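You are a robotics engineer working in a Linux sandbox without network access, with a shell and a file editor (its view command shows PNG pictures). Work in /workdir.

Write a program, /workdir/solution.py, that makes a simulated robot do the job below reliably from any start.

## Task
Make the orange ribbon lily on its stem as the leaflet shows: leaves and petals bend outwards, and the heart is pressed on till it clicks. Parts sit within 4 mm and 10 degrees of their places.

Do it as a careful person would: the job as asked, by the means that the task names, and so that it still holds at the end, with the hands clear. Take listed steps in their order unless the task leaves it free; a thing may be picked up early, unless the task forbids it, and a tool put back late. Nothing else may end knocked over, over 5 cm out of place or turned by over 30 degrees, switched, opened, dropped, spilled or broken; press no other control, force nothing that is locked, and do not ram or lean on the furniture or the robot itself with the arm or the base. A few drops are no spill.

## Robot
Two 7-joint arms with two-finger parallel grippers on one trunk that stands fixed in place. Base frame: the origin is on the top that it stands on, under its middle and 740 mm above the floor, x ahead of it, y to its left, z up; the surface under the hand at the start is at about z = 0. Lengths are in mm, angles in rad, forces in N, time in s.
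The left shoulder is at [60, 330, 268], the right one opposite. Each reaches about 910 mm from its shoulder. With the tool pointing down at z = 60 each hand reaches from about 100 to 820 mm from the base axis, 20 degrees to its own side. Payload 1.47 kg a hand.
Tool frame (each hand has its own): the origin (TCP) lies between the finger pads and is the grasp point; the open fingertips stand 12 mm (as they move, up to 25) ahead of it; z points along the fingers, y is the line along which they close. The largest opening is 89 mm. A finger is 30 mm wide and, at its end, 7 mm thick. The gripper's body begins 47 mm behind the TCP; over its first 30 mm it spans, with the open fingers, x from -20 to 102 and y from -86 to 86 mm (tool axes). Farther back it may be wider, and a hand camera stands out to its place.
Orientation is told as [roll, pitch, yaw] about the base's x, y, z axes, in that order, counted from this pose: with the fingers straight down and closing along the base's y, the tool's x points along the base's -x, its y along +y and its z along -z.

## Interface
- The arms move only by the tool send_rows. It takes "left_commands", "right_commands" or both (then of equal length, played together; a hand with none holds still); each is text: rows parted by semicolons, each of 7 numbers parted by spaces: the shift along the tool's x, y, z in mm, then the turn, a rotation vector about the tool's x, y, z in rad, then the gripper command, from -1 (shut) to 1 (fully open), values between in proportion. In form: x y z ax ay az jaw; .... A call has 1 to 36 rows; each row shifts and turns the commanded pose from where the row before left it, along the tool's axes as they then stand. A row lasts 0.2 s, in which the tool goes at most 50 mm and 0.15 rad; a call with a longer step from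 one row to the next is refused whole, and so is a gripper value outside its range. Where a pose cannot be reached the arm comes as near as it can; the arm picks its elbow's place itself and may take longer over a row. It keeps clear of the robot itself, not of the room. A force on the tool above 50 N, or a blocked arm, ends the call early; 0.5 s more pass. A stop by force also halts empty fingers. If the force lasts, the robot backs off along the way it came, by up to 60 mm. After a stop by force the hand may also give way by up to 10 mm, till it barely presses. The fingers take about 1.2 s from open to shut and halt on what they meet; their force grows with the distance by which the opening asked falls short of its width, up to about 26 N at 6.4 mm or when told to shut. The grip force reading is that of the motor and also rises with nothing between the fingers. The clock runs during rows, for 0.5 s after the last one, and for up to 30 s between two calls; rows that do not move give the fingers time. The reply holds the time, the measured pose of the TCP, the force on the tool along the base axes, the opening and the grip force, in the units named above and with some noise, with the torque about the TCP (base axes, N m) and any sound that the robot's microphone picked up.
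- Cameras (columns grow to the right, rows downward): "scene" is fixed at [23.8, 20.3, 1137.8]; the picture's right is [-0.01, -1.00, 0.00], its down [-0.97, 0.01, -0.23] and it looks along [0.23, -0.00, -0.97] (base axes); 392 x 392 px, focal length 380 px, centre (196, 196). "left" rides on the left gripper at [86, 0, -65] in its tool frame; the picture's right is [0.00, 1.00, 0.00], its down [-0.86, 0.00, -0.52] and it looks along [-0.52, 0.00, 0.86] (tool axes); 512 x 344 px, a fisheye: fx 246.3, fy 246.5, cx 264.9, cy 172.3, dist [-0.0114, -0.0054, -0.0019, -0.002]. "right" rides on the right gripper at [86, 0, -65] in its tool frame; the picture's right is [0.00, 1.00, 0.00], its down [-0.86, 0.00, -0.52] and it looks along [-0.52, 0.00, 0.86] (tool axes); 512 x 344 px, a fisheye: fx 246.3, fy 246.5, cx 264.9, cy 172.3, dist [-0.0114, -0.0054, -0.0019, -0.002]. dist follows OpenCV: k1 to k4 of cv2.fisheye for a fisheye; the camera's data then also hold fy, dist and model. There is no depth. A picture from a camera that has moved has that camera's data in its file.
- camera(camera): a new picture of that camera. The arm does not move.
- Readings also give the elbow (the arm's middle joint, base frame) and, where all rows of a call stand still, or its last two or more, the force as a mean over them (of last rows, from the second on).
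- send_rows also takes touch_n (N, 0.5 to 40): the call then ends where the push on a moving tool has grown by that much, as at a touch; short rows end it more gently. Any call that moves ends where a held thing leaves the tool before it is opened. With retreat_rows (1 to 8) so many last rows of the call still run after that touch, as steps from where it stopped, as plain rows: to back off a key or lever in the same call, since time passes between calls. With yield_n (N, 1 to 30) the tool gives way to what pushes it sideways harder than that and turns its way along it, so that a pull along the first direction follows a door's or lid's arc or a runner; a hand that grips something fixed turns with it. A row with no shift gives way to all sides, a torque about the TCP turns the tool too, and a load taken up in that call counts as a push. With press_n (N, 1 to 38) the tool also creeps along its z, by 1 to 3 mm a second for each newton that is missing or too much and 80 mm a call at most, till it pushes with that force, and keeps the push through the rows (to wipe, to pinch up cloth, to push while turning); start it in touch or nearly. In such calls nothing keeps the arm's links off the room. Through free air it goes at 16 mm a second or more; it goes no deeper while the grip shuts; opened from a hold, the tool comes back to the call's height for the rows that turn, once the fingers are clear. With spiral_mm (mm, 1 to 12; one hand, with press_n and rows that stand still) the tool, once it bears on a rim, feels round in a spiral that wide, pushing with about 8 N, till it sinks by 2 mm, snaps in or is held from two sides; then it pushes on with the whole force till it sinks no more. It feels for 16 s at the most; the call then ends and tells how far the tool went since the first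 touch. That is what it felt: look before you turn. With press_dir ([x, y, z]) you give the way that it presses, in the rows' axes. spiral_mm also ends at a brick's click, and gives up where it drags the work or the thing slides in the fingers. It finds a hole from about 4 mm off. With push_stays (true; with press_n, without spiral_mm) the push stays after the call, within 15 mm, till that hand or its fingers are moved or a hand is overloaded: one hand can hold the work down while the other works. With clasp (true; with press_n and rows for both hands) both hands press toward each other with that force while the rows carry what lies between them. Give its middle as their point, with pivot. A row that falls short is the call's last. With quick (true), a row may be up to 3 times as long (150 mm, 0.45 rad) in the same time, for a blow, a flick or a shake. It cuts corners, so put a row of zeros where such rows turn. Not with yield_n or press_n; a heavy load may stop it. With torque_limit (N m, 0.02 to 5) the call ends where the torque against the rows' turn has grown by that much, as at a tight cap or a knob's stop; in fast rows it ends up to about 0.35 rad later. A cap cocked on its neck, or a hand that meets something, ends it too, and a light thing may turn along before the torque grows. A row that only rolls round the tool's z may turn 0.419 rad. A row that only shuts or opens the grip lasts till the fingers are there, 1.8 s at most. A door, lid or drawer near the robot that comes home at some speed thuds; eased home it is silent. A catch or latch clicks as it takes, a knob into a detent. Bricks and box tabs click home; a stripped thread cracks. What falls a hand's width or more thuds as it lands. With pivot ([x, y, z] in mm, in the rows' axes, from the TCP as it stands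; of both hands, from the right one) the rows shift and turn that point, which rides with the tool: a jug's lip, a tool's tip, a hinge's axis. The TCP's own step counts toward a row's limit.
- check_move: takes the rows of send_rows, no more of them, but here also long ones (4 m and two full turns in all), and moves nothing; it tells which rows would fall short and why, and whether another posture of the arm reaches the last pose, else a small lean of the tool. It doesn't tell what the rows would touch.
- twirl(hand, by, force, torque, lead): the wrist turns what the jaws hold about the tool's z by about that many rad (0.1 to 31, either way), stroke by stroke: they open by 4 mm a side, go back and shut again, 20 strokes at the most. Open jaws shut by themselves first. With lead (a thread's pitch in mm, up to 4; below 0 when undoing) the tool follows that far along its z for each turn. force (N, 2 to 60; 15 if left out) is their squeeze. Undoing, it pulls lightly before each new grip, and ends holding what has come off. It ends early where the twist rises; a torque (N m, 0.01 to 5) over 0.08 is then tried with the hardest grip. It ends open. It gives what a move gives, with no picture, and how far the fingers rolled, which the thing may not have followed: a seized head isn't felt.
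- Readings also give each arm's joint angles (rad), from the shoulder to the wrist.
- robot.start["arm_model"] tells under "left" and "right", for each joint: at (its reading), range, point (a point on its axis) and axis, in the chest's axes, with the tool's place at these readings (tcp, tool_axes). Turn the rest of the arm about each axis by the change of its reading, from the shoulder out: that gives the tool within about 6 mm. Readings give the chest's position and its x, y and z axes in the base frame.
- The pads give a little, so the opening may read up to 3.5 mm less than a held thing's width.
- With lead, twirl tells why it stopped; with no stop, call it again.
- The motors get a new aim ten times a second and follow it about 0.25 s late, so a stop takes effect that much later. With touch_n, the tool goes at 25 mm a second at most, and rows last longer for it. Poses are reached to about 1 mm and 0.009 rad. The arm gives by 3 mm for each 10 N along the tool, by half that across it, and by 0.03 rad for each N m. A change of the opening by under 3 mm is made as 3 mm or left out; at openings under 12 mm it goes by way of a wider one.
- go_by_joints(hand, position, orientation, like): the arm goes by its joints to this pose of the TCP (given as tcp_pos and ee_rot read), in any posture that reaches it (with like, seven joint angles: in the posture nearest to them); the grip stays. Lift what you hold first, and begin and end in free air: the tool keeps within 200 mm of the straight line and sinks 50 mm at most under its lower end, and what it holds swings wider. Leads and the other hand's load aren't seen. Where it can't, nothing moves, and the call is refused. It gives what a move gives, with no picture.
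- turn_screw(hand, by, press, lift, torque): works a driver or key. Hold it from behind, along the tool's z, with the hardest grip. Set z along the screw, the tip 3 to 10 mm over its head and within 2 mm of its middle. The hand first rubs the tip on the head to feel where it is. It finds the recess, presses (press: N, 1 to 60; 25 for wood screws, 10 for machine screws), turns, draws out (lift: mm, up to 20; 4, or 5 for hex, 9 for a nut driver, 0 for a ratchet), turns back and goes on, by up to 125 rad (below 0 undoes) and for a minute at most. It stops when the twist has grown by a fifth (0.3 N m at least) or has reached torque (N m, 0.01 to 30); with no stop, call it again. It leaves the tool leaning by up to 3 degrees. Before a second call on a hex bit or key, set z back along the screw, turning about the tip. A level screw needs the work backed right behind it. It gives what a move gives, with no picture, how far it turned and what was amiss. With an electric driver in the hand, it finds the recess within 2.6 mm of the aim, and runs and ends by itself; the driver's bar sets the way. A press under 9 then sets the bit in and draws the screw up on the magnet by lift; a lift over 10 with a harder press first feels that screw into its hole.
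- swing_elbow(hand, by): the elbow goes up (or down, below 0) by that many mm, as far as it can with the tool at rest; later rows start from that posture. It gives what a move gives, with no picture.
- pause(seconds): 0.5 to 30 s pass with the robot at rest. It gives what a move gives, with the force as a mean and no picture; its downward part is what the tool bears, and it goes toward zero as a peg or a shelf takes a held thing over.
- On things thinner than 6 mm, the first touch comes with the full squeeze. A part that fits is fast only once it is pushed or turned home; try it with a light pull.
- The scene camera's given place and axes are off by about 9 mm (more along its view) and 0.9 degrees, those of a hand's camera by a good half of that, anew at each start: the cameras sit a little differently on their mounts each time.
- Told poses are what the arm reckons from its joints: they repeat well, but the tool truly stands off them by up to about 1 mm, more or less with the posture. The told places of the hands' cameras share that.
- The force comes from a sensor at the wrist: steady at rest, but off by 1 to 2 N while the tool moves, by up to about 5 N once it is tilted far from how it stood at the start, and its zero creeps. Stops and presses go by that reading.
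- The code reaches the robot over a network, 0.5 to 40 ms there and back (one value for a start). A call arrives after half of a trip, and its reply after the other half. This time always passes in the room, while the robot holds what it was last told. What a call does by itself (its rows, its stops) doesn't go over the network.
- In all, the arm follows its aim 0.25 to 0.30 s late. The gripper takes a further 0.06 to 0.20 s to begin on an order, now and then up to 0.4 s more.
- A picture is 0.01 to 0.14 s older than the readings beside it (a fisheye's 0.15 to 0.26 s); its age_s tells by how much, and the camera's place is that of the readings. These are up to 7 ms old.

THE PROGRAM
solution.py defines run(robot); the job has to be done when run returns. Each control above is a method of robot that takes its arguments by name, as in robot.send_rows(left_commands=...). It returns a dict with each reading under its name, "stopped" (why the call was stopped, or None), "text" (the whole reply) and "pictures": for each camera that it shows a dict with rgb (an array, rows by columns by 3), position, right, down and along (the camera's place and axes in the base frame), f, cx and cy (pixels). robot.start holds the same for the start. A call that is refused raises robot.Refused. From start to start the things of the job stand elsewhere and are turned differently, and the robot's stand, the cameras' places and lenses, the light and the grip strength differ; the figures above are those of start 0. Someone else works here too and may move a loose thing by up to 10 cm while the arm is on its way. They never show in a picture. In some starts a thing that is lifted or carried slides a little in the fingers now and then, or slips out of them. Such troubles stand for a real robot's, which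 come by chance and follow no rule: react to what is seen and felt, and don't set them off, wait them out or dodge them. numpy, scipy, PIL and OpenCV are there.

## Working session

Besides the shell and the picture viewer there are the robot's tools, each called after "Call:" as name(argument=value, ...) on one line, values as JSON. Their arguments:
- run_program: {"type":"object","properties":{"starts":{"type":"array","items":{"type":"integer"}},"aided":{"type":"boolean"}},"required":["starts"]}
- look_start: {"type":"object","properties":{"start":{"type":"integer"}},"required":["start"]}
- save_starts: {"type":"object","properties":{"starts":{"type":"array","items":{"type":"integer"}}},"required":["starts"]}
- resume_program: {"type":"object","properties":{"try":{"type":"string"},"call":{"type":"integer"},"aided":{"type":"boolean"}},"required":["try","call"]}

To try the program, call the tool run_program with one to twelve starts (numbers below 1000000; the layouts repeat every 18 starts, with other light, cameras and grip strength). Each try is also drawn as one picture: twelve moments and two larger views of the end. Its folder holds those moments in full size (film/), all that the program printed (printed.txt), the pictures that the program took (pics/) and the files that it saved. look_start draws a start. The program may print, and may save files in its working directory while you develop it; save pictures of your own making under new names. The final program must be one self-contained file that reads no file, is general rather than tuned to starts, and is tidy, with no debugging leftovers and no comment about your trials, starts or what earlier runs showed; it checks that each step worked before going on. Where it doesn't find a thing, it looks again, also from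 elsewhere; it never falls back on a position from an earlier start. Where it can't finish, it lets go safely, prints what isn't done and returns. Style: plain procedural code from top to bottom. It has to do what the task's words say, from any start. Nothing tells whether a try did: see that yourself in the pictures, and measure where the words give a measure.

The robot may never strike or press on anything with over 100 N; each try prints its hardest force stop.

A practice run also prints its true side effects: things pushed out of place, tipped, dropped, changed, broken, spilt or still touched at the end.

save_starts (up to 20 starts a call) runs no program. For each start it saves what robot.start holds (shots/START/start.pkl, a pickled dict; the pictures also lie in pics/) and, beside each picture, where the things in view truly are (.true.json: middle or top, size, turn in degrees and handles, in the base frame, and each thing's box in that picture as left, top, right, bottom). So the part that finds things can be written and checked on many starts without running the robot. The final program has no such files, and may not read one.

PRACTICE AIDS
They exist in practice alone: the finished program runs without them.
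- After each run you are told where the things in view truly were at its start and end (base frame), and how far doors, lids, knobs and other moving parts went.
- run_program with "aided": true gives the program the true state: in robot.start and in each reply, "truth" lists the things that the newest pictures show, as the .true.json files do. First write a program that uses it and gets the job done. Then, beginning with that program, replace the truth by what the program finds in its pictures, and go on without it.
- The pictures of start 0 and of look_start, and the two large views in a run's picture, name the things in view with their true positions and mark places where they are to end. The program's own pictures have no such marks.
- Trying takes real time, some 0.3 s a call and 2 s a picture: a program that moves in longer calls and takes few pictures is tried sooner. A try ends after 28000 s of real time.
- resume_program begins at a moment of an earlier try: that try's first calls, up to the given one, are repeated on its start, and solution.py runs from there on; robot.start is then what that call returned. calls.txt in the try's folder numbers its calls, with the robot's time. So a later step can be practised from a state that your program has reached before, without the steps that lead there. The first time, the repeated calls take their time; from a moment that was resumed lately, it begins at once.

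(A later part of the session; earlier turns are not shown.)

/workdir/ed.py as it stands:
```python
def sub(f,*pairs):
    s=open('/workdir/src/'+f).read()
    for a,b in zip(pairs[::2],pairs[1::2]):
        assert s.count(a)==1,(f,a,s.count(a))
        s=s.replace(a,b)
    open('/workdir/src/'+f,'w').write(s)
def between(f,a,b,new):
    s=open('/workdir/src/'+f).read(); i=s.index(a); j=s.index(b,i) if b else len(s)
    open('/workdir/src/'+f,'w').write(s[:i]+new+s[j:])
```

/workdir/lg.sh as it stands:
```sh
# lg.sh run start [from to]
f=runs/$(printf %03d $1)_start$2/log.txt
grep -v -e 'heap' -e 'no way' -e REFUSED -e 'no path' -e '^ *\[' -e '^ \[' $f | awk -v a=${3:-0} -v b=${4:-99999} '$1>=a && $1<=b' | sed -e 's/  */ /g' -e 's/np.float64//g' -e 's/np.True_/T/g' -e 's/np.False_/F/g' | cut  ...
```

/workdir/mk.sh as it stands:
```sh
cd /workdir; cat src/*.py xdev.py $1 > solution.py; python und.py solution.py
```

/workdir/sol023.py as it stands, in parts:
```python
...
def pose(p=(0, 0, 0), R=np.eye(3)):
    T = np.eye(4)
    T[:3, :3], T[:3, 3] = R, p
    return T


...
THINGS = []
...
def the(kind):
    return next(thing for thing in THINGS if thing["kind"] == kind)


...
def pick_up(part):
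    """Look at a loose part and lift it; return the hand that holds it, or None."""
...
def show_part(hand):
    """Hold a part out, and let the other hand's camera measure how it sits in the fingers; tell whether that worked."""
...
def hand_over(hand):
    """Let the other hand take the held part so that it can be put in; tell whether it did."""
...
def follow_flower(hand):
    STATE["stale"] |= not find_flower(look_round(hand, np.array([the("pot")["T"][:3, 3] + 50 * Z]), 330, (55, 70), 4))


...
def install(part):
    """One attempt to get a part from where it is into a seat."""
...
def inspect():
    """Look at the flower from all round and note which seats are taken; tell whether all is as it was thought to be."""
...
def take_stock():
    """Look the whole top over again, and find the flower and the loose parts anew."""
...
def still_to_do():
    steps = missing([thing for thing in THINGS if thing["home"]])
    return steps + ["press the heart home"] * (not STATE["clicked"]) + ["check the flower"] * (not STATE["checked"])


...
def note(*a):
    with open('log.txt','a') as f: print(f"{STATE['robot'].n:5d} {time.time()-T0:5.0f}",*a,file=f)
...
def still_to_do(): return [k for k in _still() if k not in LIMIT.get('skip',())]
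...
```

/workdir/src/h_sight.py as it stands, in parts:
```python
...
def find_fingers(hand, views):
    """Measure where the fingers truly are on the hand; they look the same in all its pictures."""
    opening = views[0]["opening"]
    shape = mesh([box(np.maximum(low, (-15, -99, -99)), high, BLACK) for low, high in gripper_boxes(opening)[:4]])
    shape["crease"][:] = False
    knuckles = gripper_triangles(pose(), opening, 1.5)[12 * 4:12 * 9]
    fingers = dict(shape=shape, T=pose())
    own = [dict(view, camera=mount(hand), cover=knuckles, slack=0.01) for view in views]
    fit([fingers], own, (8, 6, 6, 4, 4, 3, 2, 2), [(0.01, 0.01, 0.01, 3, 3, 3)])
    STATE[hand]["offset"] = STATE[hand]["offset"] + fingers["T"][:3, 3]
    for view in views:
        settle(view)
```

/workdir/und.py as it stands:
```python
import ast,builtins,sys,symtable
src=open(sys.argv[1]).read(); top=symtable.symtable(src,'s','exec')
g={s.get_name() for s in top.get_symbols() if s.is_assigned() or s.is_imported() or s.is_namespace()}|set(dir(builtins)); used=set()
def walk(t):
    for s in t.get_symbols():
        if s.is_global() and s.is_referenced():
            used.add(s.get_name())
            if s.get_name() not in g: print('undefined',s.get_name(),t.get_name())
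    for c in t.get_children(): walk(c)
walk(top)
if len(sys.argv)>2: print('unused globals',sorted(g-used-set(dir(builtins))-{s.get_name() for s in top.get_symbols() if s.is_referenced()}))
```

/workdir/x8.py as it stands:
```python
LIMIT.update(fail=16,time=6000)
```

Call:
run_program(starts=[19,20,21,22,24,25,26,27,29,30,31,32])

```text
start 19: the program ran to its end; ended at 128 s after 76 calls; force stops 0; side effects: none; picture: runs/023_start19/film.png
truly, at the start (base frame, mm): flower pot middle [319.0, -30.0, 86.0], turned 66.0 degrees; long satin leaf middle [294.0, -159.0, 2.0], turned 37.0 degrees; long satin leaf middle [427.0, -271.0, 41.0], turned 0.0 degrees; short satin leaf middle [417.0, -329.0, 25.0], turned 0.0 degrees; short satin leaf middle [382.0, -530.0, 3.0], turned 85.0 degrees; large petal ring middle [348.0, 138.0, 21.0], turned -47.0 degrees; wide satin petal middle [169.0, 42.0, 1.0], turned -64.0 degrees; wide satin petal middle [347.0, 240.0, 30.0], turned 0.0 degrees; wide satin petal middle [562.0, 270.0, 1.0], turned 78.0 degrees; wide satin petal middle [293.0, 419.0, 1.0], turned 104.0 degrees; wide satin petal middle [111.0, 138.0, 1.0], turned 170.0 degrees; wide satin petal middle [419.0, 132.0, 8.0], turned 135.0 degrees; small petal ring middle [257.0, 332.0, 21.0], turned -180.0 degrees; upright satin petal middle [200.0, -342.0, 9.0], turned -121.0 degrees; upright satin petal middle [323.0, -271.0, 38.0], turned 0.0 degrees; upright satin petal middle [323.0, -329.0, 38.0], turned 0.0 degrees
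truly, at the end (base frame, mm): flower pot middle [319.0, -30.0, 86.0], turned 66.0 degrees; long satin leaf middle [294.0, -159.0, 2.0], turned 37.0 degrees; long satin leaf middle [427.0, -271.0, 41.0], turned 0.0 degrees; short satin leaf middle [417.0, -329.0, 25.0], turned 0.0 degrees; short satin leaf middle [382.0, -530.0, 3.0], turned 85.0 degrees; large petal ring middle [348.0, 138.0, 21.0], turned -47.0 degrees; wide satin petal middle [169.0, 42.0, 1.0], turned -64.0 degrees; wide satin petal middle [347.0, 240.0, 30.0], turned 0.0 degrees; wide satin petal middle [562.0, 270.0, 1.0], turned 78.0 degrees; wide satin petal middle [293.0, 419.0, 1.0], turned 104.0 degrees; wide satin petal middle [111.0, 138.0, 1.0], turned 170.0 degrees; wide satin petal middle [419.0, 132.0, 8.0], turned 135.0 degrees; small petal ring middle [257.0, 332.0, 21.0], turned -180.0 degrees; upright satin petal middle [200.0, -342.0, 9.0], turned -121.0 degrees; upright satin petal middle [323.0, -271.0, 38.0], turned 0.0 degrees; upright satin petal middle [323.0, -329.0, 38.0], turned 0.0 degrees
^^^^^^^^^^^^^^^^^^^^^^^^^^^^^^^^^^^^^^^^^^^^^^^^^^^
  File "solution.py", line 458, in fit
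    seen[i, j] = worth @ ((np.abs(offset) < (FRINGES if thing["kind"] == "heart" else 0.8)) & (trust > 0.1)), worth.sum()
                                                        ~~~~~^^^^^^^^
KeyError: 'kind'

refused 0 of 26 home -1 rounds 0 calls 76 real 78

start 20: the program ran to its end; ended at 134 s after 79 calls; force stops 0; side effects: none; picture: runs/023_start20/film.png
truly, at the start (base frame, mm): flower pot middle [341.0, 96.0, 86.0], turned -89.0 degrees; long satin leaf middle [182.0, -164.0, 2.0], turned -29.0 degrees; long satin leaf middle [400.0, -102.0, 41.0], turned 3.0 degrees; short satin leaf middle [392.0, -161.0, 25.0], turned 3.0 degrees; short satin leaf middle [388.0, -335.0, 3.0], turned 22.0 degrees; large petal ring middle [339.0, 542.0, 7.0], turned 48.0 degrees; wide satin petal middle [465.0, 343.0, 8.0], turned 156.0 degrees; wide satin petal middle [347.0, 390.0, 30.0], turned 0.0 degrees; wide satin petal middle [453.0, 188.0, 1.0], turned -99.0 degrees; wide satin petal middle [118.0, 477.0, 1.0], turned -148.0 degrees; wide satin petal middle [226.0, 217.0, 1.0], turned 141.0 degrees; wide satin petal middle [596.0, 354.0, 1.0], turned -18.0 degrees; small petal ring middle [232.0, 382.0, 21.0], turned -84.0 degrees; upright satin petal middle [464.0, -172.0, 9.0], turned 165.0 degrees; upright satin petal middle [295.0, -107.0, 38.0], turned 3.0 degrees; upright satin petal middle [298.0, -165.0, 38.0], turned 3.0 degrees
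truly, at the end (base frame, mm): flower pot middle [341.0, 96.0, 86.0], turned -89.0 degrees; long satin leaf middle [182.0, -164.0, 2.0], turned -29.0 degrees; long satin leaf middle [400.0, -102.0, 41.0], turned 3.0 degrees; short satin leaf middle [392.0, -161.0, 25.0], turned 3.0 degrees; short satin leaf middle [388.0, -335.0, 3.0], turned 22.0 degrees; large petal ring middle [339.0, 542.0, 7.0], turned 48.0 degrees; wide satin petal middle [465.0, 343.0, 8.0], turned 156.0 degrees; wide satin petal middle [347.0, 390.0, 30.0], turned 0.0 degrees; wide satin petal middle [453.0, 188.0, 1.0], turned -99.0 degrees; wide satin petal middle [118.0, 477.0, 1.0], turned -148.0 degrees; wide satin petal middle [226.0, 217.0, 1.0], turned 141.0 degrees; wide satin petal middle [596.0, 354.0, 1.0], turned -18.0 degrees; small petal ring middle [232.0, 382.0, 21.0], turned -84.0 degrees; upright satin petal middle [464.0, -172.0, 9.0], turned 165.0 degrees; upright satin petal middle [295.0, -107.0, 38.0], turned 3.0 degrees; upright satin petal middle [298.0, -165.0, 38.0], turned 3.0 degrees
^^^^^^^^^^^^^^^^^^^^^^^^^^^^^^^^^^^^^^^^^^^^^^^^^^^
  File "solution.py", line 458, in fit
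    seen[i, j] = worth @ ((np.abs(offset) < (FRINGES if thing["kind"] == "heart" else 0.8)) & (trust > 0.1)), worth.sum()
                                                        ~~~~~^^^^^^^^
KeyError: 'kind'

refused 0 of 29 home -1 rounds 0 calls 79 real 88

start 21: the program ran to its end; ended at 132 s after 79 calls; force stops 0; side effects: none; picture: runs/023_start21/film.png
truly, at the start (base frame, mm): flower pot middle [376.0, 28.0, 86.0], turned -93.0 degrees; long satin leaf middle [280.0, -390.0, 2.0], turned 19.0 degrees; long satin leaf middle [427.0, -171.0, 41.0], turned 0.0 degrees; short satin leaf middle [417.0, -229.0, 25.0], turned 0.0 degrees; short satin leaf middle [487.0, -16.0, 3.0], turned 97.0 degrees; large petal ring middle [424.0, 488.0, 14.0], turned 133.0 degrees; wide satin petal middle [262.0, 464.0, 8.0], turned -88.0 degrees; wide satin petal middle [307.0, 367.0, 29.0], turned -8.0 degrees; wide satin petal middle [278.0, 175.0, 1.0], turned 8.0 degrees; wide satin petal middle [462.0, 380.0, 8.0], turned 162.0 degrees; wide satin petal middle [408.0, 266.0, 9.0], turned 170.0 degrees; wide satin petal middle [232.0, 5.0, 1.0], turned 152.0 degrees; small petal ring middle [285.0, 271.0, 21.0], turned 166.0 degrees; upright satin petal middle [191.0, -268.0, 8.0], turned -22.0 degrees; upright satin petal middle [323.0, -171.0, 38.0], turned 0.0 degrees; upright satin petal middle [323.0, -229.0, 38.0], turned 0.0 degrees
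truly, at the end (base frame, mm): flower pot middle [376.0, 28.0, 86.0], turned -93.0 degrees; long satin leaf middle [280.0, -390.0, 2.0], turned 19.0 degrees; long satin leaf middle [427.0, -171.0, 41.0], turned 0.0 degrees; short satin leaf middle [417.0, -229.0, 25.0], turned 0.0 degrees; short satin leaf middle [487.0, -16.0, 3.0], turned 97.0 degrees; large petal ring middle [424.0, 488.0, 14.0], turned 133.0 degrees; wide satin petal middle [262.0, 464.0, 8.0], turned -88.0 degrees; wide satin petal middle [307.0, 367.0, 29.0], turned -8.0 degrees; wide satin petal middle [278.0, 175.0, 1.0], turned 8.0 degrees; wide satin petal middle [462.0, 380.0, 8.0], turned 162.0 degrees; wide satin petal middle [408.0, 266.0, 9.0], turned 170.0 degrees; wide satin petal middle [232.0, 5.0, 1.0], turned 152.0 degrees; small petal ring middle [285.0, 271.0, 21.0], turned 166.0 degrees; upright satin petal middle [191.0, -268.0, 8.0], turned -22.0 degrees; upright satin petal middle [323.0, -171.0, 38.0], turned 0.0 degrees; upright satin petal middle [323.0, -229.0, 38.0], turned 0.0 degrees
^^^^^^^^^^^^^^^^^^^^^^^^^^^^^^^^^^^^^^^^^^^^^^^^^^^
  File "solution.py", line 458, in fit
    seen[i, j] = worth @ ((np.abs(offset) < (FRINGES if thing["kind"] == "heart" else 0.8)) & (trust > 0.1)), worth.sum()
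                                                        ~~~~~^^^^^^^^
KeyError: 'kind'

refused 0 of 28 home -1 rounds 0 calls 79 real 86

start 22: the program ran to its end; ended at 133 s after 79 calls; force stops 0; side effects: none; picture: runs/023_start22/film.png
truly, at the start (base frame, mm): flower pot middle [335.0, 201.0, 86.0], turned 160.0 degrees; long satin leaf middle [154.0, -222.0, 2.0], turned -140.0 degrees; long satin leaf middle [427.0, -21.0, 41.0], turned 0.0 degrees; short satin leaf middle [417.0, -79.0, 25.0], turned 0.0 degrees; short satin leaf middle [505.0, -74.0, 3.0], turned -44.0 degrees; large petal ring middle [343.0, 627.0, 13.0], turned -73.0 degrees; wide satin petal middle [354.0, 713.0, 1.0], turned -170.0 degrees; wide satin petal middle [348.0, 490.0, 29.0], turned 0.0 degrees; wide satin petal middle [106.0, 626.0, 1.0], turned 78.0 degrees; wide satin petal middle [237.0, 408.0, 9.0], turned -25.0 degrees; wide satin petal middle [481.0, 556.0, 8.0], turned -125.0 degrees; wide satin petal middle [439.0, 316.0, 1.0], turned -151.0 degrees; small petal ring middle [215.0, 348.0, 7.0], turned -171.0 degrees; upright satin petal middle [498.0, -42.0, 9.0], turned 178.0 degrees; upright satin petal middle [323.0, -21.0, 38.0], turned 0.0 degrees; upright satin petal middle [323.0, -79.0, 38.0], turned 0.0 degrees
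truly, at the end (base frame, mm): flower pot middle [335.0, 201.0, 86.0], turned 160.0 degrees; long satin leaf middle [154.0, -222.0, 2.0], turned -140.0 degrees; long satin leaf middle [427.0, -21.0, 41.0], turned 0.0 degrees; short satin leaf middle [417.0, -79.0, 25.0], turned 0.0 degrees; short satin leaf middle [505.0, -74.0, 3.0], turned -44.0 degrees; large petal ring middle [343.0, 627.0, 13.0], turned -73.0 degrees; wide satin petal middle [354.0, 713.0, 1.0], turned -170.0 degrees; wide satin petal middle [348.0, 490.0, 29.0], turned 0.0 degrees; wide satin petal middle [106.0, 626.0, 1.0], turned 78.0 degrees; wide satin petal middle [237.0, 408.0, 9.0], turned -25.0 degrees; wide satin petal middle [481.0, 556.0, 8.0], turned -125.0 degrees; wide satin petal middle [439.0, 316.0, 1.0], turned -151.0 degrees; small petal ring middle [215.0, 348.0, 7.0], turned -171.0 degrees; upright satin petal middle [323.0, -21.0, 38.0], turned 0.0 degrees; upright satin petal middle [323.0, -79.0, 38.0], turned 0.0 degrees; upright satin petal middle [288.0, -146.0, 13.0], turned 133.0 degrees
^^^^^^^^^^^^^^^^^^^^^^^^^^^^^^^^^^^^^^^^^^^^^^^^^^^
  File "solution.py", line 458, in fit
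    seen[i, j] = worth @ ((np.abs(offset) < (FRINGES if thing["kind"] == "heart" else 0.8)) & (trust > 0.1)), worth.sum()
                                                        ~~~~~^^^^^^^^
KeyError: 'kind'

refused 0 of 29 home -1 rounds 0 calls 79 real 79

start 24: the program ran to its end; ended at 136 s after 77 calls; force stops 0; side effects: none; picture: runs/023_start24/film.png
truly, at the start (base frame, mm): flower pot middle [335.0, -131.0, 86.0], turned -70.0 degrees; long satin leaf middle [493.0, -388.0, 2.0], turned 138.0 degrees; long satin leaf middle [427.0, -321.0, 41.0], turned 0.0 degrees; short satin leaf middle [417.0, -379.0, 25.0], turned 0.0 degrees; short satin leaf middle [253.0, -495.0, 3.0], turned 39.0 degrees; large petal ring middle [212.0, 182.0, 15.0], turned 137.0 degrees; wide satin petal middle [474.0, 360.0, 1.0], turned 85.0 degrees; wide satin petal middle [347.0, 190.0, 29.0], turned 0.0 degrees; wide satin petal middle [171.0, 273.0, 1.0], turned 16.0 degrees; wide satin petal middle [479.0, 193.0, 8.0], turned 116.0 degrees; wide satin petal middle [302.0, 20.0, 1.0], turned -36.0 degrees; wide satin petal middle [609.0, 200.0, 1.0], turned 3.0 degrees; small petal ring middle [153.0, 26.0, 7.0], turned 79.0 degrees; upright satin petal middle [473.0, -167.0, 2.0], turned 111.0 degrees; upright satin petal middle [323.0, -321.0, 38.0], turned 0.0 degrees; upright satin petal middle [323.0, -379.0, 38.0], turned 0.0 degrees
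truly, at the end (base frame, mm): flower pot middle [335.0, -131.0, 86.0], turned -70.0 degrees; long satin leaf middle [493.0, -388.0, 2.0], turned 138.0 degrees; long satin leaf middle [427.0, -321.0, 41.0], turned 0.0 degrees; short satin leaf middle [417.0, -379.0, 25.0], turned 0.0 degrees; short satin leaf middle [253.0, -495.0, 3.0], turned 39.0 degrees; large petal ring middle [212.0, 182.0, 15.0], turned 137.0 degrees; wide satin petal middle [474.0, 360.0, 1.0], turned 85.0 degrees; wide satin petal middle [347.0, 190.0, 29.0], turned 0.0 degrees; wide satin petal middle [171.0, 273.0, 1.0], turned 16.0 degrees; wide satin petal middle [479.0, 193.0, 8.0], turned 116.0 degrees; wide satin petal middle [302.0, 20.0, 1.0], turned -36.0 degrees; wide satin petal middle [609.0, 200.0, 1.0], turned 3.0 degrees; small petal ring middle [153.0, 26.0, 7.0], turned 79.0 degrees; upright satin petal middle [473.0, -167.0, 2.0], turned 111.0 degrees; upright satin petal middle [323.0, -321.0, 38.0], turned 0.0 degrees; upright satin petal middle [323.0, -379.0, 38.0], turned 0.0 degrees
^^^^^^^^^^^^^^^^^^^^^^^^^^^^^^^^^^^^^^^^^^^^^^^^^^^
  File "solution.py", line 458, in fit
    seen[i, j] = worth @ ((np.abs(offset) < (FRINGES if thing["kind"] == "heart" else 0.8)) & (trust > 0.1)), worth.sum()
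                                                        ~~~~~^^^^^^^^
KeyError: 'kind'

refused 0 of 27 home -1 rounds 0 calls 77 real 84

start 25: the program ran to its end; ended at 129 s after 79 calls; force stops 0; side effects: none; picture: runs/023_start25/film.png
truly, at the start (base frame, mm): flower pot middle [369.0, 116.0, 86.0], turned -91.0 degrees; long satin leaf middle [191.0, -107.0, 2.0], turned 123.0 degrees; long satin leaf middle [421.0, -123.0, 41.0], turned 1.0 degrees; short satin leaf middle [411.0, -181.0, 25.0], turned 1.0 degrees; short satin leaf middle [420.0, -301.0, 1.0], turned -53.0 degrees; large petal ring middle [348.0, 305.0, 21.0], turned -53.0 degrees; wide satin petal middle [462.0, 511.0, 8.0], turned -26.0 degrees; wide satin petal middle [363.0, 398.0, 30.0], turned 1.0 degrees; wide satin petal middle [170.0, 240.0, 1.0], turned 72.0 degrees; wide satin petal middle [382.0, 234.0, 1.0], turned 139.0 degrees; wide satin petal middle [318.0, 514.0, 8.0], turned -149.0 degrees; wide satin petal middle [184.0, 462.0, 1.0], turned 137.0 degrees; small petal ring middle [246.0, 248.0, 7.0], turned -27.0 degrees; upright satin petal middle [158.0, -253.0, 2.0], turned 103.0 degrees; upright satin petal middle [316.0, -124.0, 38.0], turned 1.0 degrees; upright satin petal middle [317.0, -182.0, 38.0], turned 1.0 degrees
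truly, at the end (base frame, mm): flower pot middle [369.0, 116.0, 86.0], turned -91.0 degrees; long satin leaf middle [191.0, -107.0, 2.0], turned 123.0 degrees; long satin leaf middle [421.0, -123.0, 41.0], turned 1.0 degrees; short satin leaf middle [411.0, -181.0, 25.0], turned 1.0 degrees; short satin leaf middle [420.0, -301.0, 1.0], turned -53.0 degrees; large petal ring middle [348.0, 305.0, 21.0], turned -53.0 degrees; wide satin petal middle [462.0, 511.0, 8.0], turned -26.0 degrees; wide satin petal middle [363.0, 398.0, 30.0], turned 1.0 degrees; wide satin petal middle [170.0, 240.0, 1.0], turned 72.0 degrees; wide satin petal middle [382.0, 234.0, 1.0], turned 139.0 degrees; wide satin petal middle [318.0, 514.0, 8.0], turned -149.0 degrees; wide satin petal middle [184.0, 462.0, 1.0], turned 137.0 degrees; small petal ring middle [246.0, 248.0, 7.0], turned -27.0 degrees; upright satin petal middle [158.0, -253.0, 2.0], turned 103.0 degrees; upright satin petal middle [316.0, -124.0, 38.0], turned 1.0 degrees; upright satin petal middle [317.0, -182.0, 38.0], turned 1.0 degrees
^^^^^^^^^^^^^^^^^^^^^^^^^^^^^^^^^^^^^^^^^^^^^^^^^^^
  File "solution.py", line 458, in fit
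    seen[i, j] = worth @ ((np.abs(offset) < (FRINGES if thing["kind"] == "heart" else 0.8)) & (trust > 0.1)), worth.sum()
                                                        ~~~~~^^^^^^^^
KeyError: 'kind'

refused 0 of 28 home -1 rounds 0 calls 79 real 79

start 26: the program ran to its end; ended at 128 s after 76 calls; force stops 0; side effects: none; picture: runs/023_start26/film.png
truly, at the start (base frame, mm): flower pot middle [322.0, 122.0, 86.0], turned 87.0 degrees; long satin leaf middle [250.0, 12.0, 2.0], turned -67.0 degrees; long satin leaf middle [409.0, -154.0, 41.0], turned -1.0 degrees; short satin leaf middle [397.0, -212.0, 25.0], turned -1.0 degrees; short satin leaf middle [426.0, -391.0, 3.0], turned 89.0 degrees; large petal ring middle [472.0, 147.0, 7.0], turned 4.0 degrees; wide satin petal middle [227.0, 495.0, 1.0], turned 111.0 degrees; wide satin petal middle [331.0, 326.0, 30.0], turned -2.0 degrees; wide satin petal middle [193.0, 348.0, 1.0], turned 102.0 degrees; wide satin petal middle [505.0, 447.0, 3.0], turned 81.0 degrees; wide satin petal middle [391.0, -1.0, 1.0], turned -116.0 degrees; wide satin petal middle [322.0, 553.0, 1.0], turned 67.0 degrees; small petal ring middle [222.0, 195.0, 14.0], turned -3.0 degrees; upright satin petal middle [498.0, -40.0, 2.0], turned 41.0 degrees; upright satin petal middle [304.0, -152.0, 38.0], turned -1.0 degrees; upright satin petal middle [303.0, -210.0, 38.0], turned -1.0 degrees
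truly, at the end (base frame, mm): flower pot middle [322.0, 122.0, 86.0], turned 87.0 degrees; long satin leaf middle [250.0, 12.0, 2.0], turned -67.0 degrees; long satin leaf middle [409.0, -154.0, 41.0], turned -1.0 degrees; short satin leaf middle [397.0, -212.0, 25.0], turned -1.0 degrees; short satin leaf middle [426.0, -391.0, 3.0], turned 89.0 degrees; large petal ring middle [472.0, 147.0, 7.0], turned 4.0 degrees; wide satin petal middle [227.0, 495.0, 1.0], turned 111.0 degrees; wide satin petal middle [331.0, 326.0, 30.0], turned -2.0 degrees; wide satin petal middle [193.0, 348.0, 1.0], turned 102.0 degrees; wide satin petal middle [505.0, 447.0, 3.0], turned 81.0 degrees; wide satin petal middle [391.0, -1.0, 1.0], turned -116.0 degrees; wide satin petal middle [322.0, 553.0, 1.0], turned 67.0 degrees; small petal ring middle [222.0, 195.0, 14.0], turned -3.0 degrees; upright satin petal middle [498.0, -40.0, 2.0], turned 41.0 degrees; upright satin petal middle [304.0, -152.0, 38.0], turned -1.0 degrees; upright satin petal middle [303.0, -210.0, 38.0], turned -1.0 degrees
^^^^^^^^^^^^^^^^^^^^^^^^^^^^^^^^^^^^^^^^^^^^^^^^^^^
  File "solution.py", line 458, in fit
    seen[i, j] = worth @ ((np.abs(offset) < (FRINGES if thing["kind"] == "heart" else 0.8)) & (trust > 0.1)), worth.sum()
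                                                        ~~~~~^^^^^^^^
KeyError: 'kind'

refused 0 of 26 home -1 rounds 0 calls 76 real 81

start 27: the program ran to its end; ended at 131 s after 79 calls; force stops 0; side effects: none; picture: runs/023_start27/film.png
truly, at the start (base frame, mm): flower pot middle [350.0, 77.0, 86.0], turned 32.0 degrees; long satin leaf middle [509.0, -203.0, 2.0], turned 111.0 degrees; long satin leaf middle [427.0, -121.0, 41.0], turned 0.0 degrees; short satin leaf middle [417.0, -179.0, 25.0], turned 0.0 degrees; short satin leaf middle [177.0, -173.0, 3.0], turned -3.0 degrees; large petal ring middle [467.0, 527.0, 13.0], turned -59.0 degrees; wide satin petal middle [389.0, 560.0, 1.0], turned -12.0 degrees; wide satin petal middle [347.0, 390.0, 29.0], turned 0.0 degrees; wide satin petal middle [469.0, 247.0, 1.0], turned 40.0 degrees; wide satin petal middle [183.0, 541.0, 1.0], turned 146.0 degrees; wide satin petal middle [497.0, 439.0, 3.0], turned 119.0 degrees; wide satin petal middle [432.0, 315.0, 29.0], turned 0.0 degrees; small petal ring middle [195.0, 307.0, 7.0], turned -96.0 degrees; upright satin petal middle [354.0, 203.0, 2.0], turned 137.0 degrees; upright satin petal middle [323.0, -121.0, 38.0], turned 0.0 degrees; upright satin petal middle [323.0, -179.0, 38.0], turned 0.0 degrees
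truly, at the end (base frame, mm): flower pot middle [350.0, 77.0, 86.0], turned 32.0 degrees; long satin leaf middle [509.0, -203.0, 2.0], turned 111.0 degrees; long satin leaf middle [427.0, -121.0, 41.0], turned 0.0 degrees; short satin leaf middle [417.0, -179.0, 25.0], turned 0.0 degrees; short satin leaf middle [177.0, -173.0, 3.0], turned -3.0 degrees; large petal ring middle [467.0, 527.0, 13.0], turned -59.0 degrees; wide satin petal middle [389.0, 560.0, 1.0], turned -12.0 degrees; wide satin petal middle [347.0, 390.0, 29.0], turned 0.0 degrees; wide satin petal middle [469.0, 247.0, 1.0], turned 40.0 degrees; wide satin petal middle [183.0, 541.0, 1.0], turned 146.0 degrees; wide satin petal middle [497.0, 439.0, 3.0], turned 119.0 degrees; wide satin petal middle [432.0, 315.0, 29.0], turned 0.0 degrees; small petal ring middle [195.0, 307.0, 7.0], turned -96.0 degrees; upright satin petal middle [354.0, 203.0, 2.0], turned 137.0 degrees; upright satin petal middle [323.0, -121.0, 38.0], turned 0.0 degrees; upright satin petal middle [323.0, -179.0, 38.0], turned 0.0 degrees
^^^^^^^^^^^^^^^^^^^^^^^^^^^^^^^^^^^^^^^^^^^^^^^^^^^
  File "solution.py", line 458, in fit
    seen[i, j] = worth @ ((np.abs(offset) < (FRINGES if thing["kind"] == "heart" else 0.8)) & (trust > 0.1)), worth.sum()
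                                                        ~~~~~^^^^^^^^
KeyError: 'kind'

refused 0 of 28 home -1 rounds 0 calls 79 real 83

start 29: the program ran to its end; ended at 138 s after 77 calls; force stops 0; side effects: none; picture: runs/023_start29/film.png
truly, at the start (base frame, mm): flower pot middle [316.0, 151.0, 86.0], turned 170.0 degrees; long satin leaf middle [439.0, 6.0, 2.0], turned -152.0 degrees; long satin leaf middle [417.0, -133.0, 41.0], turned 1.0 degrees; short satin leaf middle [407.0, -192.0, 25.0], turned 1.0 degrees; short satin leaf middle [510.0, -275.0, 3.0], turned 70.0 degrees; large petal ring middle [219.0, 410.0, 18.0], turned -160.0 degrees; wide satin petal middle [271.0, 528.0, 8.0], turned -65.0 degrees; wide satin petal middle [347.0, 410.0, 29.0], turned 0.0 degrees; wide satin petal middle [442.0, 250.0, 1.0], turned 161.0 degrees; wide satin petal middle [472.0, 405.0, 8.0], turned -164.0 degrees; wide satin petal middle [625.0, 477.0, 1.0], turned 110.0 degrees; wide satin petal middle [433.0, 335.0, 29.0], turned 0.0 degrees; small petal ring middle [188.0, 275.0, 7.0], turned -97.0 degrees; upright satin petal middle [149.0, 52.0, 2.0], turned 1.0 degrees; upright satin petal middle [312.0, -135.0, 38.0], turned 1.0 degrees; upright satin petal middle [313.0, -193.0, 38.0], turned 1.0 degrees
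truly, at the end (base frame, mm): flower pot middle [316.0, 151.0, 86.0], turned 170.0 degrees; long satin leaf middle [439.0, 6.0, 2.0], turned -152.0 degrees; long satin leaf middle [417.0, -133.0, 41.0], turned 1.0 degrees; short satin leaf middle [407.0, -192.0, 25.0], turned 1.0 degrees; short satin leaf middle [510.0, -275.0, 3.0], turned 70.0 degrees; large petal ring middle [219.0, 410.0, 18.0], turned -160.0 degrees; wide satin petal middle [271.0, 528.0, 8.0], turned -65.0 degrees; wide satin petal middle [347.0, 410.0, 29.0], turned 0.0 degrees; wide satin petal middle [442.0, 250.0, 1.0], turned 161.0 degrees; wide satin petal middle [472.0, 405.0, 8.0], turned -164.0 degrees; wide satin petal middle [625.0, 477.0, 1.0], turned 110.0 degrees; wide satin petal middle [433.0, 335.0, 29.0], turned 0.0 degrees; small petal ring middle [188.0, 275.0, 7.0], turned -97.0 degrees; upright satin petal middle [149.0, 52.0, 2.0], turned 1.0 degrees; upright satin petal middle [312.0, -135.0, 38.0], turned 1.0 degrees; upright satin petal middle [313.0, -193.0, 38.0], turned 1.0 degrees
^^^^^^^^^^^^^^^^^^^^^^^^^^^^^^^^^^^^^^^^^^^^^^^^^^^
  File "solution.py", line 458, in fit
    seen[i, j] = worth @ ((np.abs(offset) < (FRINGES if thing["kind"] == "heart" else 0.8)) & (trust > 0.1)), worth.sum()
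                                                        ~~~~~^^^^^^^^
KeyError: 'kind'

refused 0 of 27 home -1 rounds 0 calls 77 real 84

start 30: the program ran to its end; ended at 132 s after 78 calls; force stops 0; side effects: none; picture: runs/023_start30/film.png
truly, at the start (base frame, mm): flower pot middle [317.0, 91.0, 86.0], turned -32.0 degrees; long satin leaf middle [393.0, -303.0, 2.0], turned 59.0 degrees; long satin leaf middle [425.0, -139.0, 41.0], turned 0.0 degrees; short satin leaf middle [415.0, -197.0, 25.0], turned 0.0 degrees; short satin leaf middle [506.0, -228.0, 3.0], turned -46.0 degrees; large petal ring middle [239.0, 325.0, 21.0], turned 161.0 degrees; wide satin petal middle [158.0, 491.0, 1.0], turned -1.0 degrees; wide satin petal middle [347.0, 390.0, 30.0], turned 0.0 degrees; wide satin petal middle [452.0, 221.0, 1.0], turned 4.0 degrees; wide satin petal middle [324.0, 217.0, 1.0], turned -134.0 degrees; wide satin petal middle [181.0, 260.0, 1.0], turned -176.0 degrees; wide satin petal middle [462.0, 546.0, 1.0], turned -155.0 degrees; small petal ring middle [159.0, 203.0, 7.0], turned 78.0 degrees; upright satin petal middle [441.0, 1.0, 2.0], turned 4.0 degrees; upright satin petal middle [320.0, -139.0, 38.0], turned 0.0 degrees; upright satin petal middle [320.0, -197.0, 38.0], turned 0.0 degrees
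truly, at the end (base frame, mm): flower pot middle [317.0, 91.0, 86.0], turned -32.0 degrees; long satin leaf middle [393.0, -303.0, 2.0], turned 59.0 degrees; long satin leaf middle [425.0, -139.0, 41.0], turned 0.0 degrees; short satin leaf middle [415.0, -197.0, 25.0], turned 0.0 degrees; short satin leaf middle [506.0, -228.0, 3.0], turned -46.0 degrees; large petal ring middle [239.0, 325.0, 21.0], turned 161.0 degrees; wide satin petal middle [158.0, 491.0, 1.0], turned -1.0 degrees; wide satin petal middle [347.0, 390.0, 30.0], turned 0.0 degrees; wide satin petal middle [452.0, 221.0, 1.0], turned 4.0 degrees; wide satin petal middle [324.0, 217.0, 1.0], turned -134.0 degrees; wide satin petal middle [181.0, 260.0, 1.0], turned -176.0 degrees; wide satin petal middle [462.0, 546.0, 1.0], turned -155.0 degrees; small petal ring middle [159.0, 203.0, 7.0], turned 78.0 degrees; upright satin petal middle [441.0, 1.0, 2.0], turned 4.0 degrees; upright satin petal middle [320.0, -139.0, 38.0], turned 0.0 degrees; upright satin petal middle [320.0, -197.0, 38.0], turned 0.0 degrees
^^^^^^^^^^^^^^^^^^^^^^^^^^^^^^^^^^^^^^^^^^^^^^^^^^^
  File "solution.py", line 458, in fit
    seen[i, j] = worth @ ((np.abs(offset) < (FRINGES if thing["kind"] == "heart" else 0.8)) & (trust > 0.1)), worth.sum()
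                                                        ~~~~~^^^^^^^^
KeyError: 'kind'

refused 0 of 27 home -1 rounds 0 calls 78 real 81

start 31: the program ran to its end; ended at 127 s after 77 calls; force stops 0; side effects: none; picture: runs/023_start31/film.png
truly, at the start (base frame, mm): flower pot middle [324.0, -83.0, 86.0], turned -79.0 degrees; long satin leaf middle [77.0, -138.0, 2.0], turned 15.0 degrees; long satin leaf middle [421.0, -329.0, 41.0], turned 1.0 degrees; short satin leaf middle [412.0, -387.0, 25.0], turned 1.0 degrees; short satin leaf middle [512.0, -507.0, 3.0], turned 33.0 degrees; large petal ring middle [337.0, 86.0, 7.0], turned 173.0 degrees; wide satin petal middle [462.0, 320.0, 8.0], turned -156.0 degrees; wide satin petal middle [322.0, 228.0, 30.0], turned -8.0 degrees; wide satin petal middle [572.0, 187.0, 1.0], turned -69.0 degrees; wide satin petal middle [241.0, 49.0, 1.0], turned 39.0 degrees; wide satin petal middle [471.0, -15.0, 1.0], turned -41.0 degrees; wide satin petal middle [313.0, 340.0, 8.0], turned -131.0 degrees; small petal ring middle [237.0, 375.0, 7.0], turned 98.0 degrees; upright satin petal middle [353.0, -516.0, 2.0], turned -22.0 degrees; upright satin petal middle [317.0, -330.0, 38.0], turned 1.0 degrees; upright satin petal middle [317.0, -388.0, 38.0], turned 1.0 degrees
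truly, at the end (base frame, mm): flower pot middle [324.0, -83.0, 86.0], turned -79.0 degrees; long satin leaf middle [77.0, -138.0, 2.0], turned 15.0 degrees; long satin leaf middle [421.0, -329.0, 41.0], turned 1.0 degrees; short satin leaf middle [412.0, -387.0, 25.0], turned 1.0 degrees; short satin leaf middle [512.0, -507.0, 3.0], turned 33.0 degrees; large petal ring middle [337.0, 86.0, 7.0], turned 173.0 degrees; wide satin petal middle [462.0, 320.0, 8.0], turned -156.0 degrees; wide satin petal middle [322.0, 228.0, 30.0], turned -8.0 degrees; wide satin petal middle [572.0, 187.0, 1.0], turned -69.0 degrees; wide satin petal middle [241.0, 49.0, 1.0], turned 39.0 degrees; wide satin petal middle [471.0, -15.0, 1.0], turned -41.0 degrees; wide satin petal middle [313.0, 340.0, 8.0], turned -131.0 degrees; small petal ring middle [237.0, 375.0, 7.0], turned 98.0 degrees; upright satin petal middle [353.0, -516.0, 2.0], turned -22.0 degrees; upright satin petal middle [317.0, -330.0, 38.0], turned 1.0 degrees; upright satin petal middle [317.0, -388.0, 38.0], turned 1.0 degrees
^^^^^^^^^^^^^^^^^^^^^^^^^^^^^^^^^^^^^^^^^^^^^^^^^^^
  File "solution.py", line 458, in fit
    seen[i, j] = worth @ ((np.abs(offset) < (FRINGES if thing["kind"] == "heart" else 0.8)) & (trust > 0.1)), worth.sum()
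                                                        ~~~~~^^^^^^^^
KeyError: 'kind'

refused 0 of 26 home -1 rounds 0 calls 77 real 80

start 32: the program ran to its end; ended at 134 s after 79 calls; force stops 0; side effects: none; picture: runs/023_start32/film.png
truly, at the start (base frame, mm): flower pot middle [320.0, 20.0, 86.0], turned -90.0 degrees; long satin leaf middle [197.0, -66.0, 2.0], turned -120.0 degrees; long satin leaf middle [427.0, -221.0, 41.0], turned 0.0 degrees; short satin leaf middle [417.0, -279.0, 25.0], turned 0.0 degrees; short satin leaf middle [360.0, -448.0, 3.0], turned 93.0 degrees; large petal ring middle [448.0, 178.0, 21.0], turned -140.0 degrees; wide satin petal middle [172.0, 200.0, 1.0], turned -15.0 degrees; wide satin petal middle [347.0, 290.0, 30.0], turned 0.0 degrees; wide satin petal middle [362.0, 457.0, 1.0], turned 159.0 degrees; wide satin petal middle [289.0, 147.0, 8.0], turned 70.0 degrees; wide satin petal middle [201.0, 103.0, 1.0], turned -15.0 degrees; wide satin petal middle [201.0, 337.0, 1.0], turned 73.0 degrees; small petal ring middle [251.0, 436.0, 7.0], turned 151.0 degrees; upright satin petal middle [89.0, -202.0, 2.0], turned 48.0 degrees; upright satin petal middle [323.0, -221.0, 38.0], turned 0.0 degrees; upright satin petal middle [323.0, -279.0, 38.0], turned 0.0 degrees
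truly, at the end (base frame, mm): flower pot middle [320.0, 20.0, 86.0], turned -90.0 degrees; long satin leaf middle [197.0, -66.0, 2.0], turned -120.0 degrees; long satin leaf middle [427.0, -221.0, 41.0], turned 0.0 degrees; short satin leaf middle [417.0, -279.0, 25.0], turned 0.0 degrees; short satin leaf middle [360.0, -448.0, 3.0], turned 93.0 degrees; large petal ring middle [448.0, 178.0, 21.0], turned -140.0 degrees; wide satin petal middle [172.0, 200.0, 1.0], turned -15.0 degrees; wide satin petal middle [347.0, 290.0, 30.0], turned 0.0 degrees; wide satin petal middle [362.0, 457.0, 1.0], turned 159.0 degrees; wide satin petal middle [289.0, 147.0, 8.0], turned 70.0 degrees; wide satin petal middle [201.0, 103.0, 1.0], turned -15.0 degrees; wide satin petal middle [201.0, 337.0, 1.0], turned 73.0 degrees; small petal ring middle [251.0, 436.0, 7.0], turned 151.0 degrees; upright satin petal middle [89.0, -202.0, 2.0], turned 48.0 degrees; upright satin petal middle [323.0, -221.0, 38.0], turned 0.0 degrees; upright satin petal middle [323.0, -279.0, 38.0], turned 0.0 degrees
^^^^^^^^^^^^^^^^^^^^^^^^^^^^^^^^^^^^^^^^^^^^^^^^^^^
  File "solution.py", line 458, in fit
    seen[i, j] = worth @ ((np.abs(offset) < (FRINGES if thing["kind"] == "heart" else 0.8)) & (trust > 0.1)), worth.sum()
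                                                        ~~~~~^^^^^^^^
KeyError: 'kind'

refused 0 of 28 home -1 rounds 0 calls 79 real 79
```

```bash
cd /workdir; python - <<'EOF'
from ed import *
sub('h_sight.py','fingers = dict(shape=shape, T=pose())','fingers = dict(kind="fingers", shape=shape, T=pose())')
EOF
cat > x11.py <<'EOF'
LIMIT.update(fail=3,time=3000,parts=2)
_work=work
def work():
    try: _work()
    except Enough: pass
    take_stock(); note([ (t['kind'],t['home']) for t in THINGS]); follow_flower('left')
    t=[t for t in THINGS if t['home']][-1]; t['home']=False; THINGS[:]=[x for x in THINGS if x is not t]; note('inspect',inspect(),still_to_do()[:2])
    install(the('heart')) if False else None
    h=pick_up(next(t for t in THINGS if t['kind']=='short leaf')); note('show',show_part(h)); note('over',hand_over(h))
EOF
sh mk.sh x11.py
```

```text
(no output)
```

Call:
run_program(starts=[19])

```text
start 19: the program ran to its end; ended at 835 s after 475 calls; force stops 0; side effects: none; picture: runs/024_start19/film.png
truly, at the start (base frame, mm): flower pot middle [319.0, -30.0, 86.0], turned 66.0 degrees; long satin leaf middle [294.0, -159.0, 2.0], turned 37.0 degrees; long satin leaf middle [427.0, -271.0, 41.0], turned 0.0 degrees; short satin leaf middle [417.0, -329.0, 25.0], turned 0.0 degrees; short satin leaf middle [382.0, -530.0, 3.0], turned 85.0 degrees; large petal ring middle [348.0, 138.0, 21.0], turned -47.0 degrees; wide satin petal middle [169.0, 42.0, 1.0], turned -64.0 degrees; wide satin petal middle [347.0, 240.0, 30.0], turned 0.0 degrees; wide satin petal middle [562.0, 270.0, 1.0], turned 78.0 degrees; wide satin petal middle [293.0, 419.0, 1.0], turned 104.0 degrees; wide satin petal middle [111.0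, 138.0, 1.0], turned 170.0 degrees; wide satin petal middle [419.0, 132.0, 8.0], turned 135.0 degrees; small petal ring middle [257.0, 332.0, 21.0], turned -180.0 degrees; upright satin petal middle [200.0, -342.0, 9.0], turned -121.0 degrees; upright satin petal middle [323.0, -271.0, 38.0], turned 0.0 degrees; upright satin petal middle [323.0, -329.0, 38.0], turned 0.0 degrees
truly, at the end (base frame, mm): flower pot middle [319.0, -30.0, 86.0], turned 66.0 degrees; long satin leaf middle [341.0, 18.0, 80.0], turned 66.0 degrees; long satin leaf middle [297.0, -77.0, 80.0], turned -114.0 degrees; short satin leaf middle [172.0, -538.0, 1.0], turned -180.0 degrees; short satin leaf middle [382.0, -530.0, 3.0], turned 85.0 degrees; large petal ring middle [348.0, 138.0, 21.0], turned -47.0 degrees; wide satin petal middle [169.0, 42.0, 1.0], turned -64.0 degrees; wide satin petal middle [347.0, 240.0, 30.0], turned 0.0 degrees; wide satin petal middle [562.0, 270.0, 1.0], turned 78.0 degrees; wide satin petal middle [293.0, 419.0, 1.0], turned 104.0 degrees; wide satin petal middle [111.0, 138.0, 1.0], turned 170.0 degrees; wide satin petal middle [419.0, 132.0, 8.0], turned 135.0 degrees; small petal ring middle [257.0, 332.0, 21.0], turned -180.0 degrees; upright satin petal middle [200.0, -342.0, 9.0], turned -121.0 degrees; upright satin petal middle [323.0, -271.0, 38.0], turned 0.0 degrees; upright satin petal middle [323.0, -329.0, 38.0], turned 0.0 degrees
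Not done: short leaf, short leaf, large ring, small ring, wide petal, wide petal, wide petal, wide petal, wide petal, wide petal, upright petal, upright petal, upright petal, upright petal, heart, press the heart home, check the flower
refused 2 of 159 home 2 rounds 2 calls 473 real 520
```

```bash
cd /workdir; sh lg.sh 24 19 0 9999 170; sh mk.sh x8.py; cp solution.py sol025.py
```

```text
 76 101 PART long leaf [ 293.68 -158.65 2.81] 0
 87 123 rack 0.74 [-2.02 -0.07 0.11]
 87 123 refit long leaf 0.9 [0.87 0.83] [ 293.73 -158.68 2.53]
 87 123 above -0.59
 87 127 plan ('right', False, (7.1), (4.9), array([ 0., 0., -1.]))
 92 130 still there long leaf 0.8 [144. 175.] [ 0.48 0.05 -0.15]
 97 133 at grasp [-0.07 0.08 -0.34] [0.19 0.29 0.17] 12.9 13.0
 98 134 gripped [0.14 0.29 0.2 ] 3.9 4.9 25.5
 101 136 holding right 3.9 False False
 118 166 refit long leaf 0.82 [1.3 7.21] [413.15 220.5 155.54]
 118 168 take over 3.9 ((2.2), (26.5), array([ 0.34, -0.48, -0.81]))
 124 175 still there long leaf 0.57 [52. 87.] [ 0.01 0.41 -0.44]
 129 178 at grasp [0.89 0.18 0.43] [ 0.1 -0.1 0. ] 32.5 33.0
 130 179 gripped [-0.58 -0.79 0.56] 26.3 26.5 27.7
 131 180 released [ 0.12 0.12 -0.78] 12.0
 132 181 holding left 26.3 True 0.9
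 141 188 still there flower 0.82 [759. 916.] [ 0.65 0.46 -0.34]
 159 212 register 3 0.82 [ 0.54 -0.49 -0.19] 0.2
 159 212 held 0.75 [ 0.01 -0.6 0.93] 1.9
 159 212 measure 3 0.75 0.81 part [0.07 0.32 0.12] 0.1 seat [0.01 0.02 0.13] 0.1
 179 226 feel 0 0 0 15 0.1 0.1 12.9 0.0 0.1 0.0|-0.1 0.2 0.7 0.4 0.7 2.4|0.0 0.3 0.7 0.9 1.4 4.7
 179 226 before release [-0.31 0.14 0.69] [-0.9 1.38 4.65] 26.3
 180 226 released [ 0. -0.01 0.15] 31.1
 183 229 register 2 0.8 [-0.18 0.32 -0.1 ] 0.3
 183 229 occupant long leaf 0.6 83 True [-0.1 0.5 -0.36] [1.08 3.79 0.18]
 183 229 PART long leaf [ 425.03 -271.01 40.71] slot 0
 197 243 rack 0.8 [ 2.25 -0.57 0.24]
 197 243 refit long leaf 0.9 [0.58 0.44] [ 427.03 -271.61 41.15]
 197 243 above 0.5
 197 244 plan ('right', True, (1.9), (26.5), array([-0.06, 0. , -1. ]))
 202 247 still there long leaf 0.95 [104. 104.] [-0.05 -0.19 0.01]
 207 250 at grasp [ 0.21 0.13 -0.24] [0.17 0.64 0.12] 33.3 33.0
 208 251 gripped [0.13 0.61 0.33] 26.3 26.5 27.4
 211 254 holding right 26.3 True 0.9
 217 259 still there flower 0.84 [ 859. 1016.] [-0.78 -0.27 0.21]
 230 277 register 3 0.75 [-0.52 0.5 0.1 ] 0.4
 230 277 held 0.72 [1.09 1.2 1.05] 1.2
 230 277 measure 3 0.72 0.76 part [-0.11 -0.38 0.14] 0.2 seat [ 0.18 -0.09 0.06] 0.6
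 251 291 feel 0 0 0 14 -0.7 -0.4 11.5 -0.2 0.0 0.0|-0.3 -0.3 9.0 0.3 0.2 1.3|-0.1 0.1 2.3 1.4 0.3 0.6|-0.1 -0.0 1.5 1.4 0.1 1.2|-0.3 -0.2 0.8 2.1 0.1 2.2|-0.2 -0.2 0.8 1.
 251 291 before release [-0.1 0.31 0.77] [-0.64 -1.17 2.7 ] 26.3
 252 291 released [0.05 0.04 0.74] 31.1
 255 293 register 2 0.75 [ 0.23 0.07 -0.13] 0.5
 255 293 occupant long leaf 0.86 302 True [-0.51 0.33 0.62] [1.46 4.29 0.83]
 255 293 STOCK
 336 362 register 6 0.76 [-0.15 -0.44 0.26] 0.2
 366 420 register 6 0.79 [ 0.26 0.49 -0.3 ] 0.1
 366 420 occupant long leaf 0.83 866 True [-0.14 -0.35 -0.25] [0.5 3.42 0.25]
 366 420 occupant long leaf 0.86 859 True [-0.29 -0.09 -0.15] [0.49 3.82 0.28]
 366 421 occupant short leaf 0.15 406 True [ 0.89 0.56 -0.21] [ 0.39 -0.07 -0.48]
 366 421 occupant short leaf 0.18 410 True [-0.4 0.37 1.34] [-0.51 6.3 -0.81]
 366 421 [('pot', True), ('long leaf', T), ('long leaf', T), ('wide rack', False), ('mixed rack', False), ('wide petal', False), ('wide petal', False), ('wide petal', Fal
 385 439 register 4 0.76 [-0.06 -0.2 -0.21] 0.1
 411 461 register 6 0.79 [-0.11 0.12 -0.07] 0.3
 411 461 occupant long leaf 0.82 826 True [-0.15 0.12 0.27] [1.02 3.63 0.54]
 411 461 occupant long leaf 0.83 812 True [-0.14 0.13 0.02] [0.58 3.59 0.32]
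 411 461 inspect False ['short leaf', 'short leaf']
 421 473 rack 0.69 [-0.31 -0.19 -0.46]
 421 473 refit short leaf 0.83 [1.12 0.89] [ 416.71 -329.37 25.49]
 421 473 above 0.96
 421 475 plan ('right', True, (2.6), (20.2), array([-0.07, -0. , -1. ]))
 426 478 still there short leaf 0.91 [77. 80.] [-0.45 -0.25 -0.05]
 431 480 at grasp [ 0.92 0.41 -0.26] [-0.1 0.55 -0.3 ] 27.7 27.0
 432 481 gripped [-0.2 0.56 -0.24] 20.4 20.2 27.8
 454 501 refit short leaf 0.82 [1.93 0.79] [349.76 213.83 129.18]
 454 501 show True
 454 502 take over 20.4 None
 454 502 over False
 466 515 laid down [ 175.22 -539.4 12.6 ]
```

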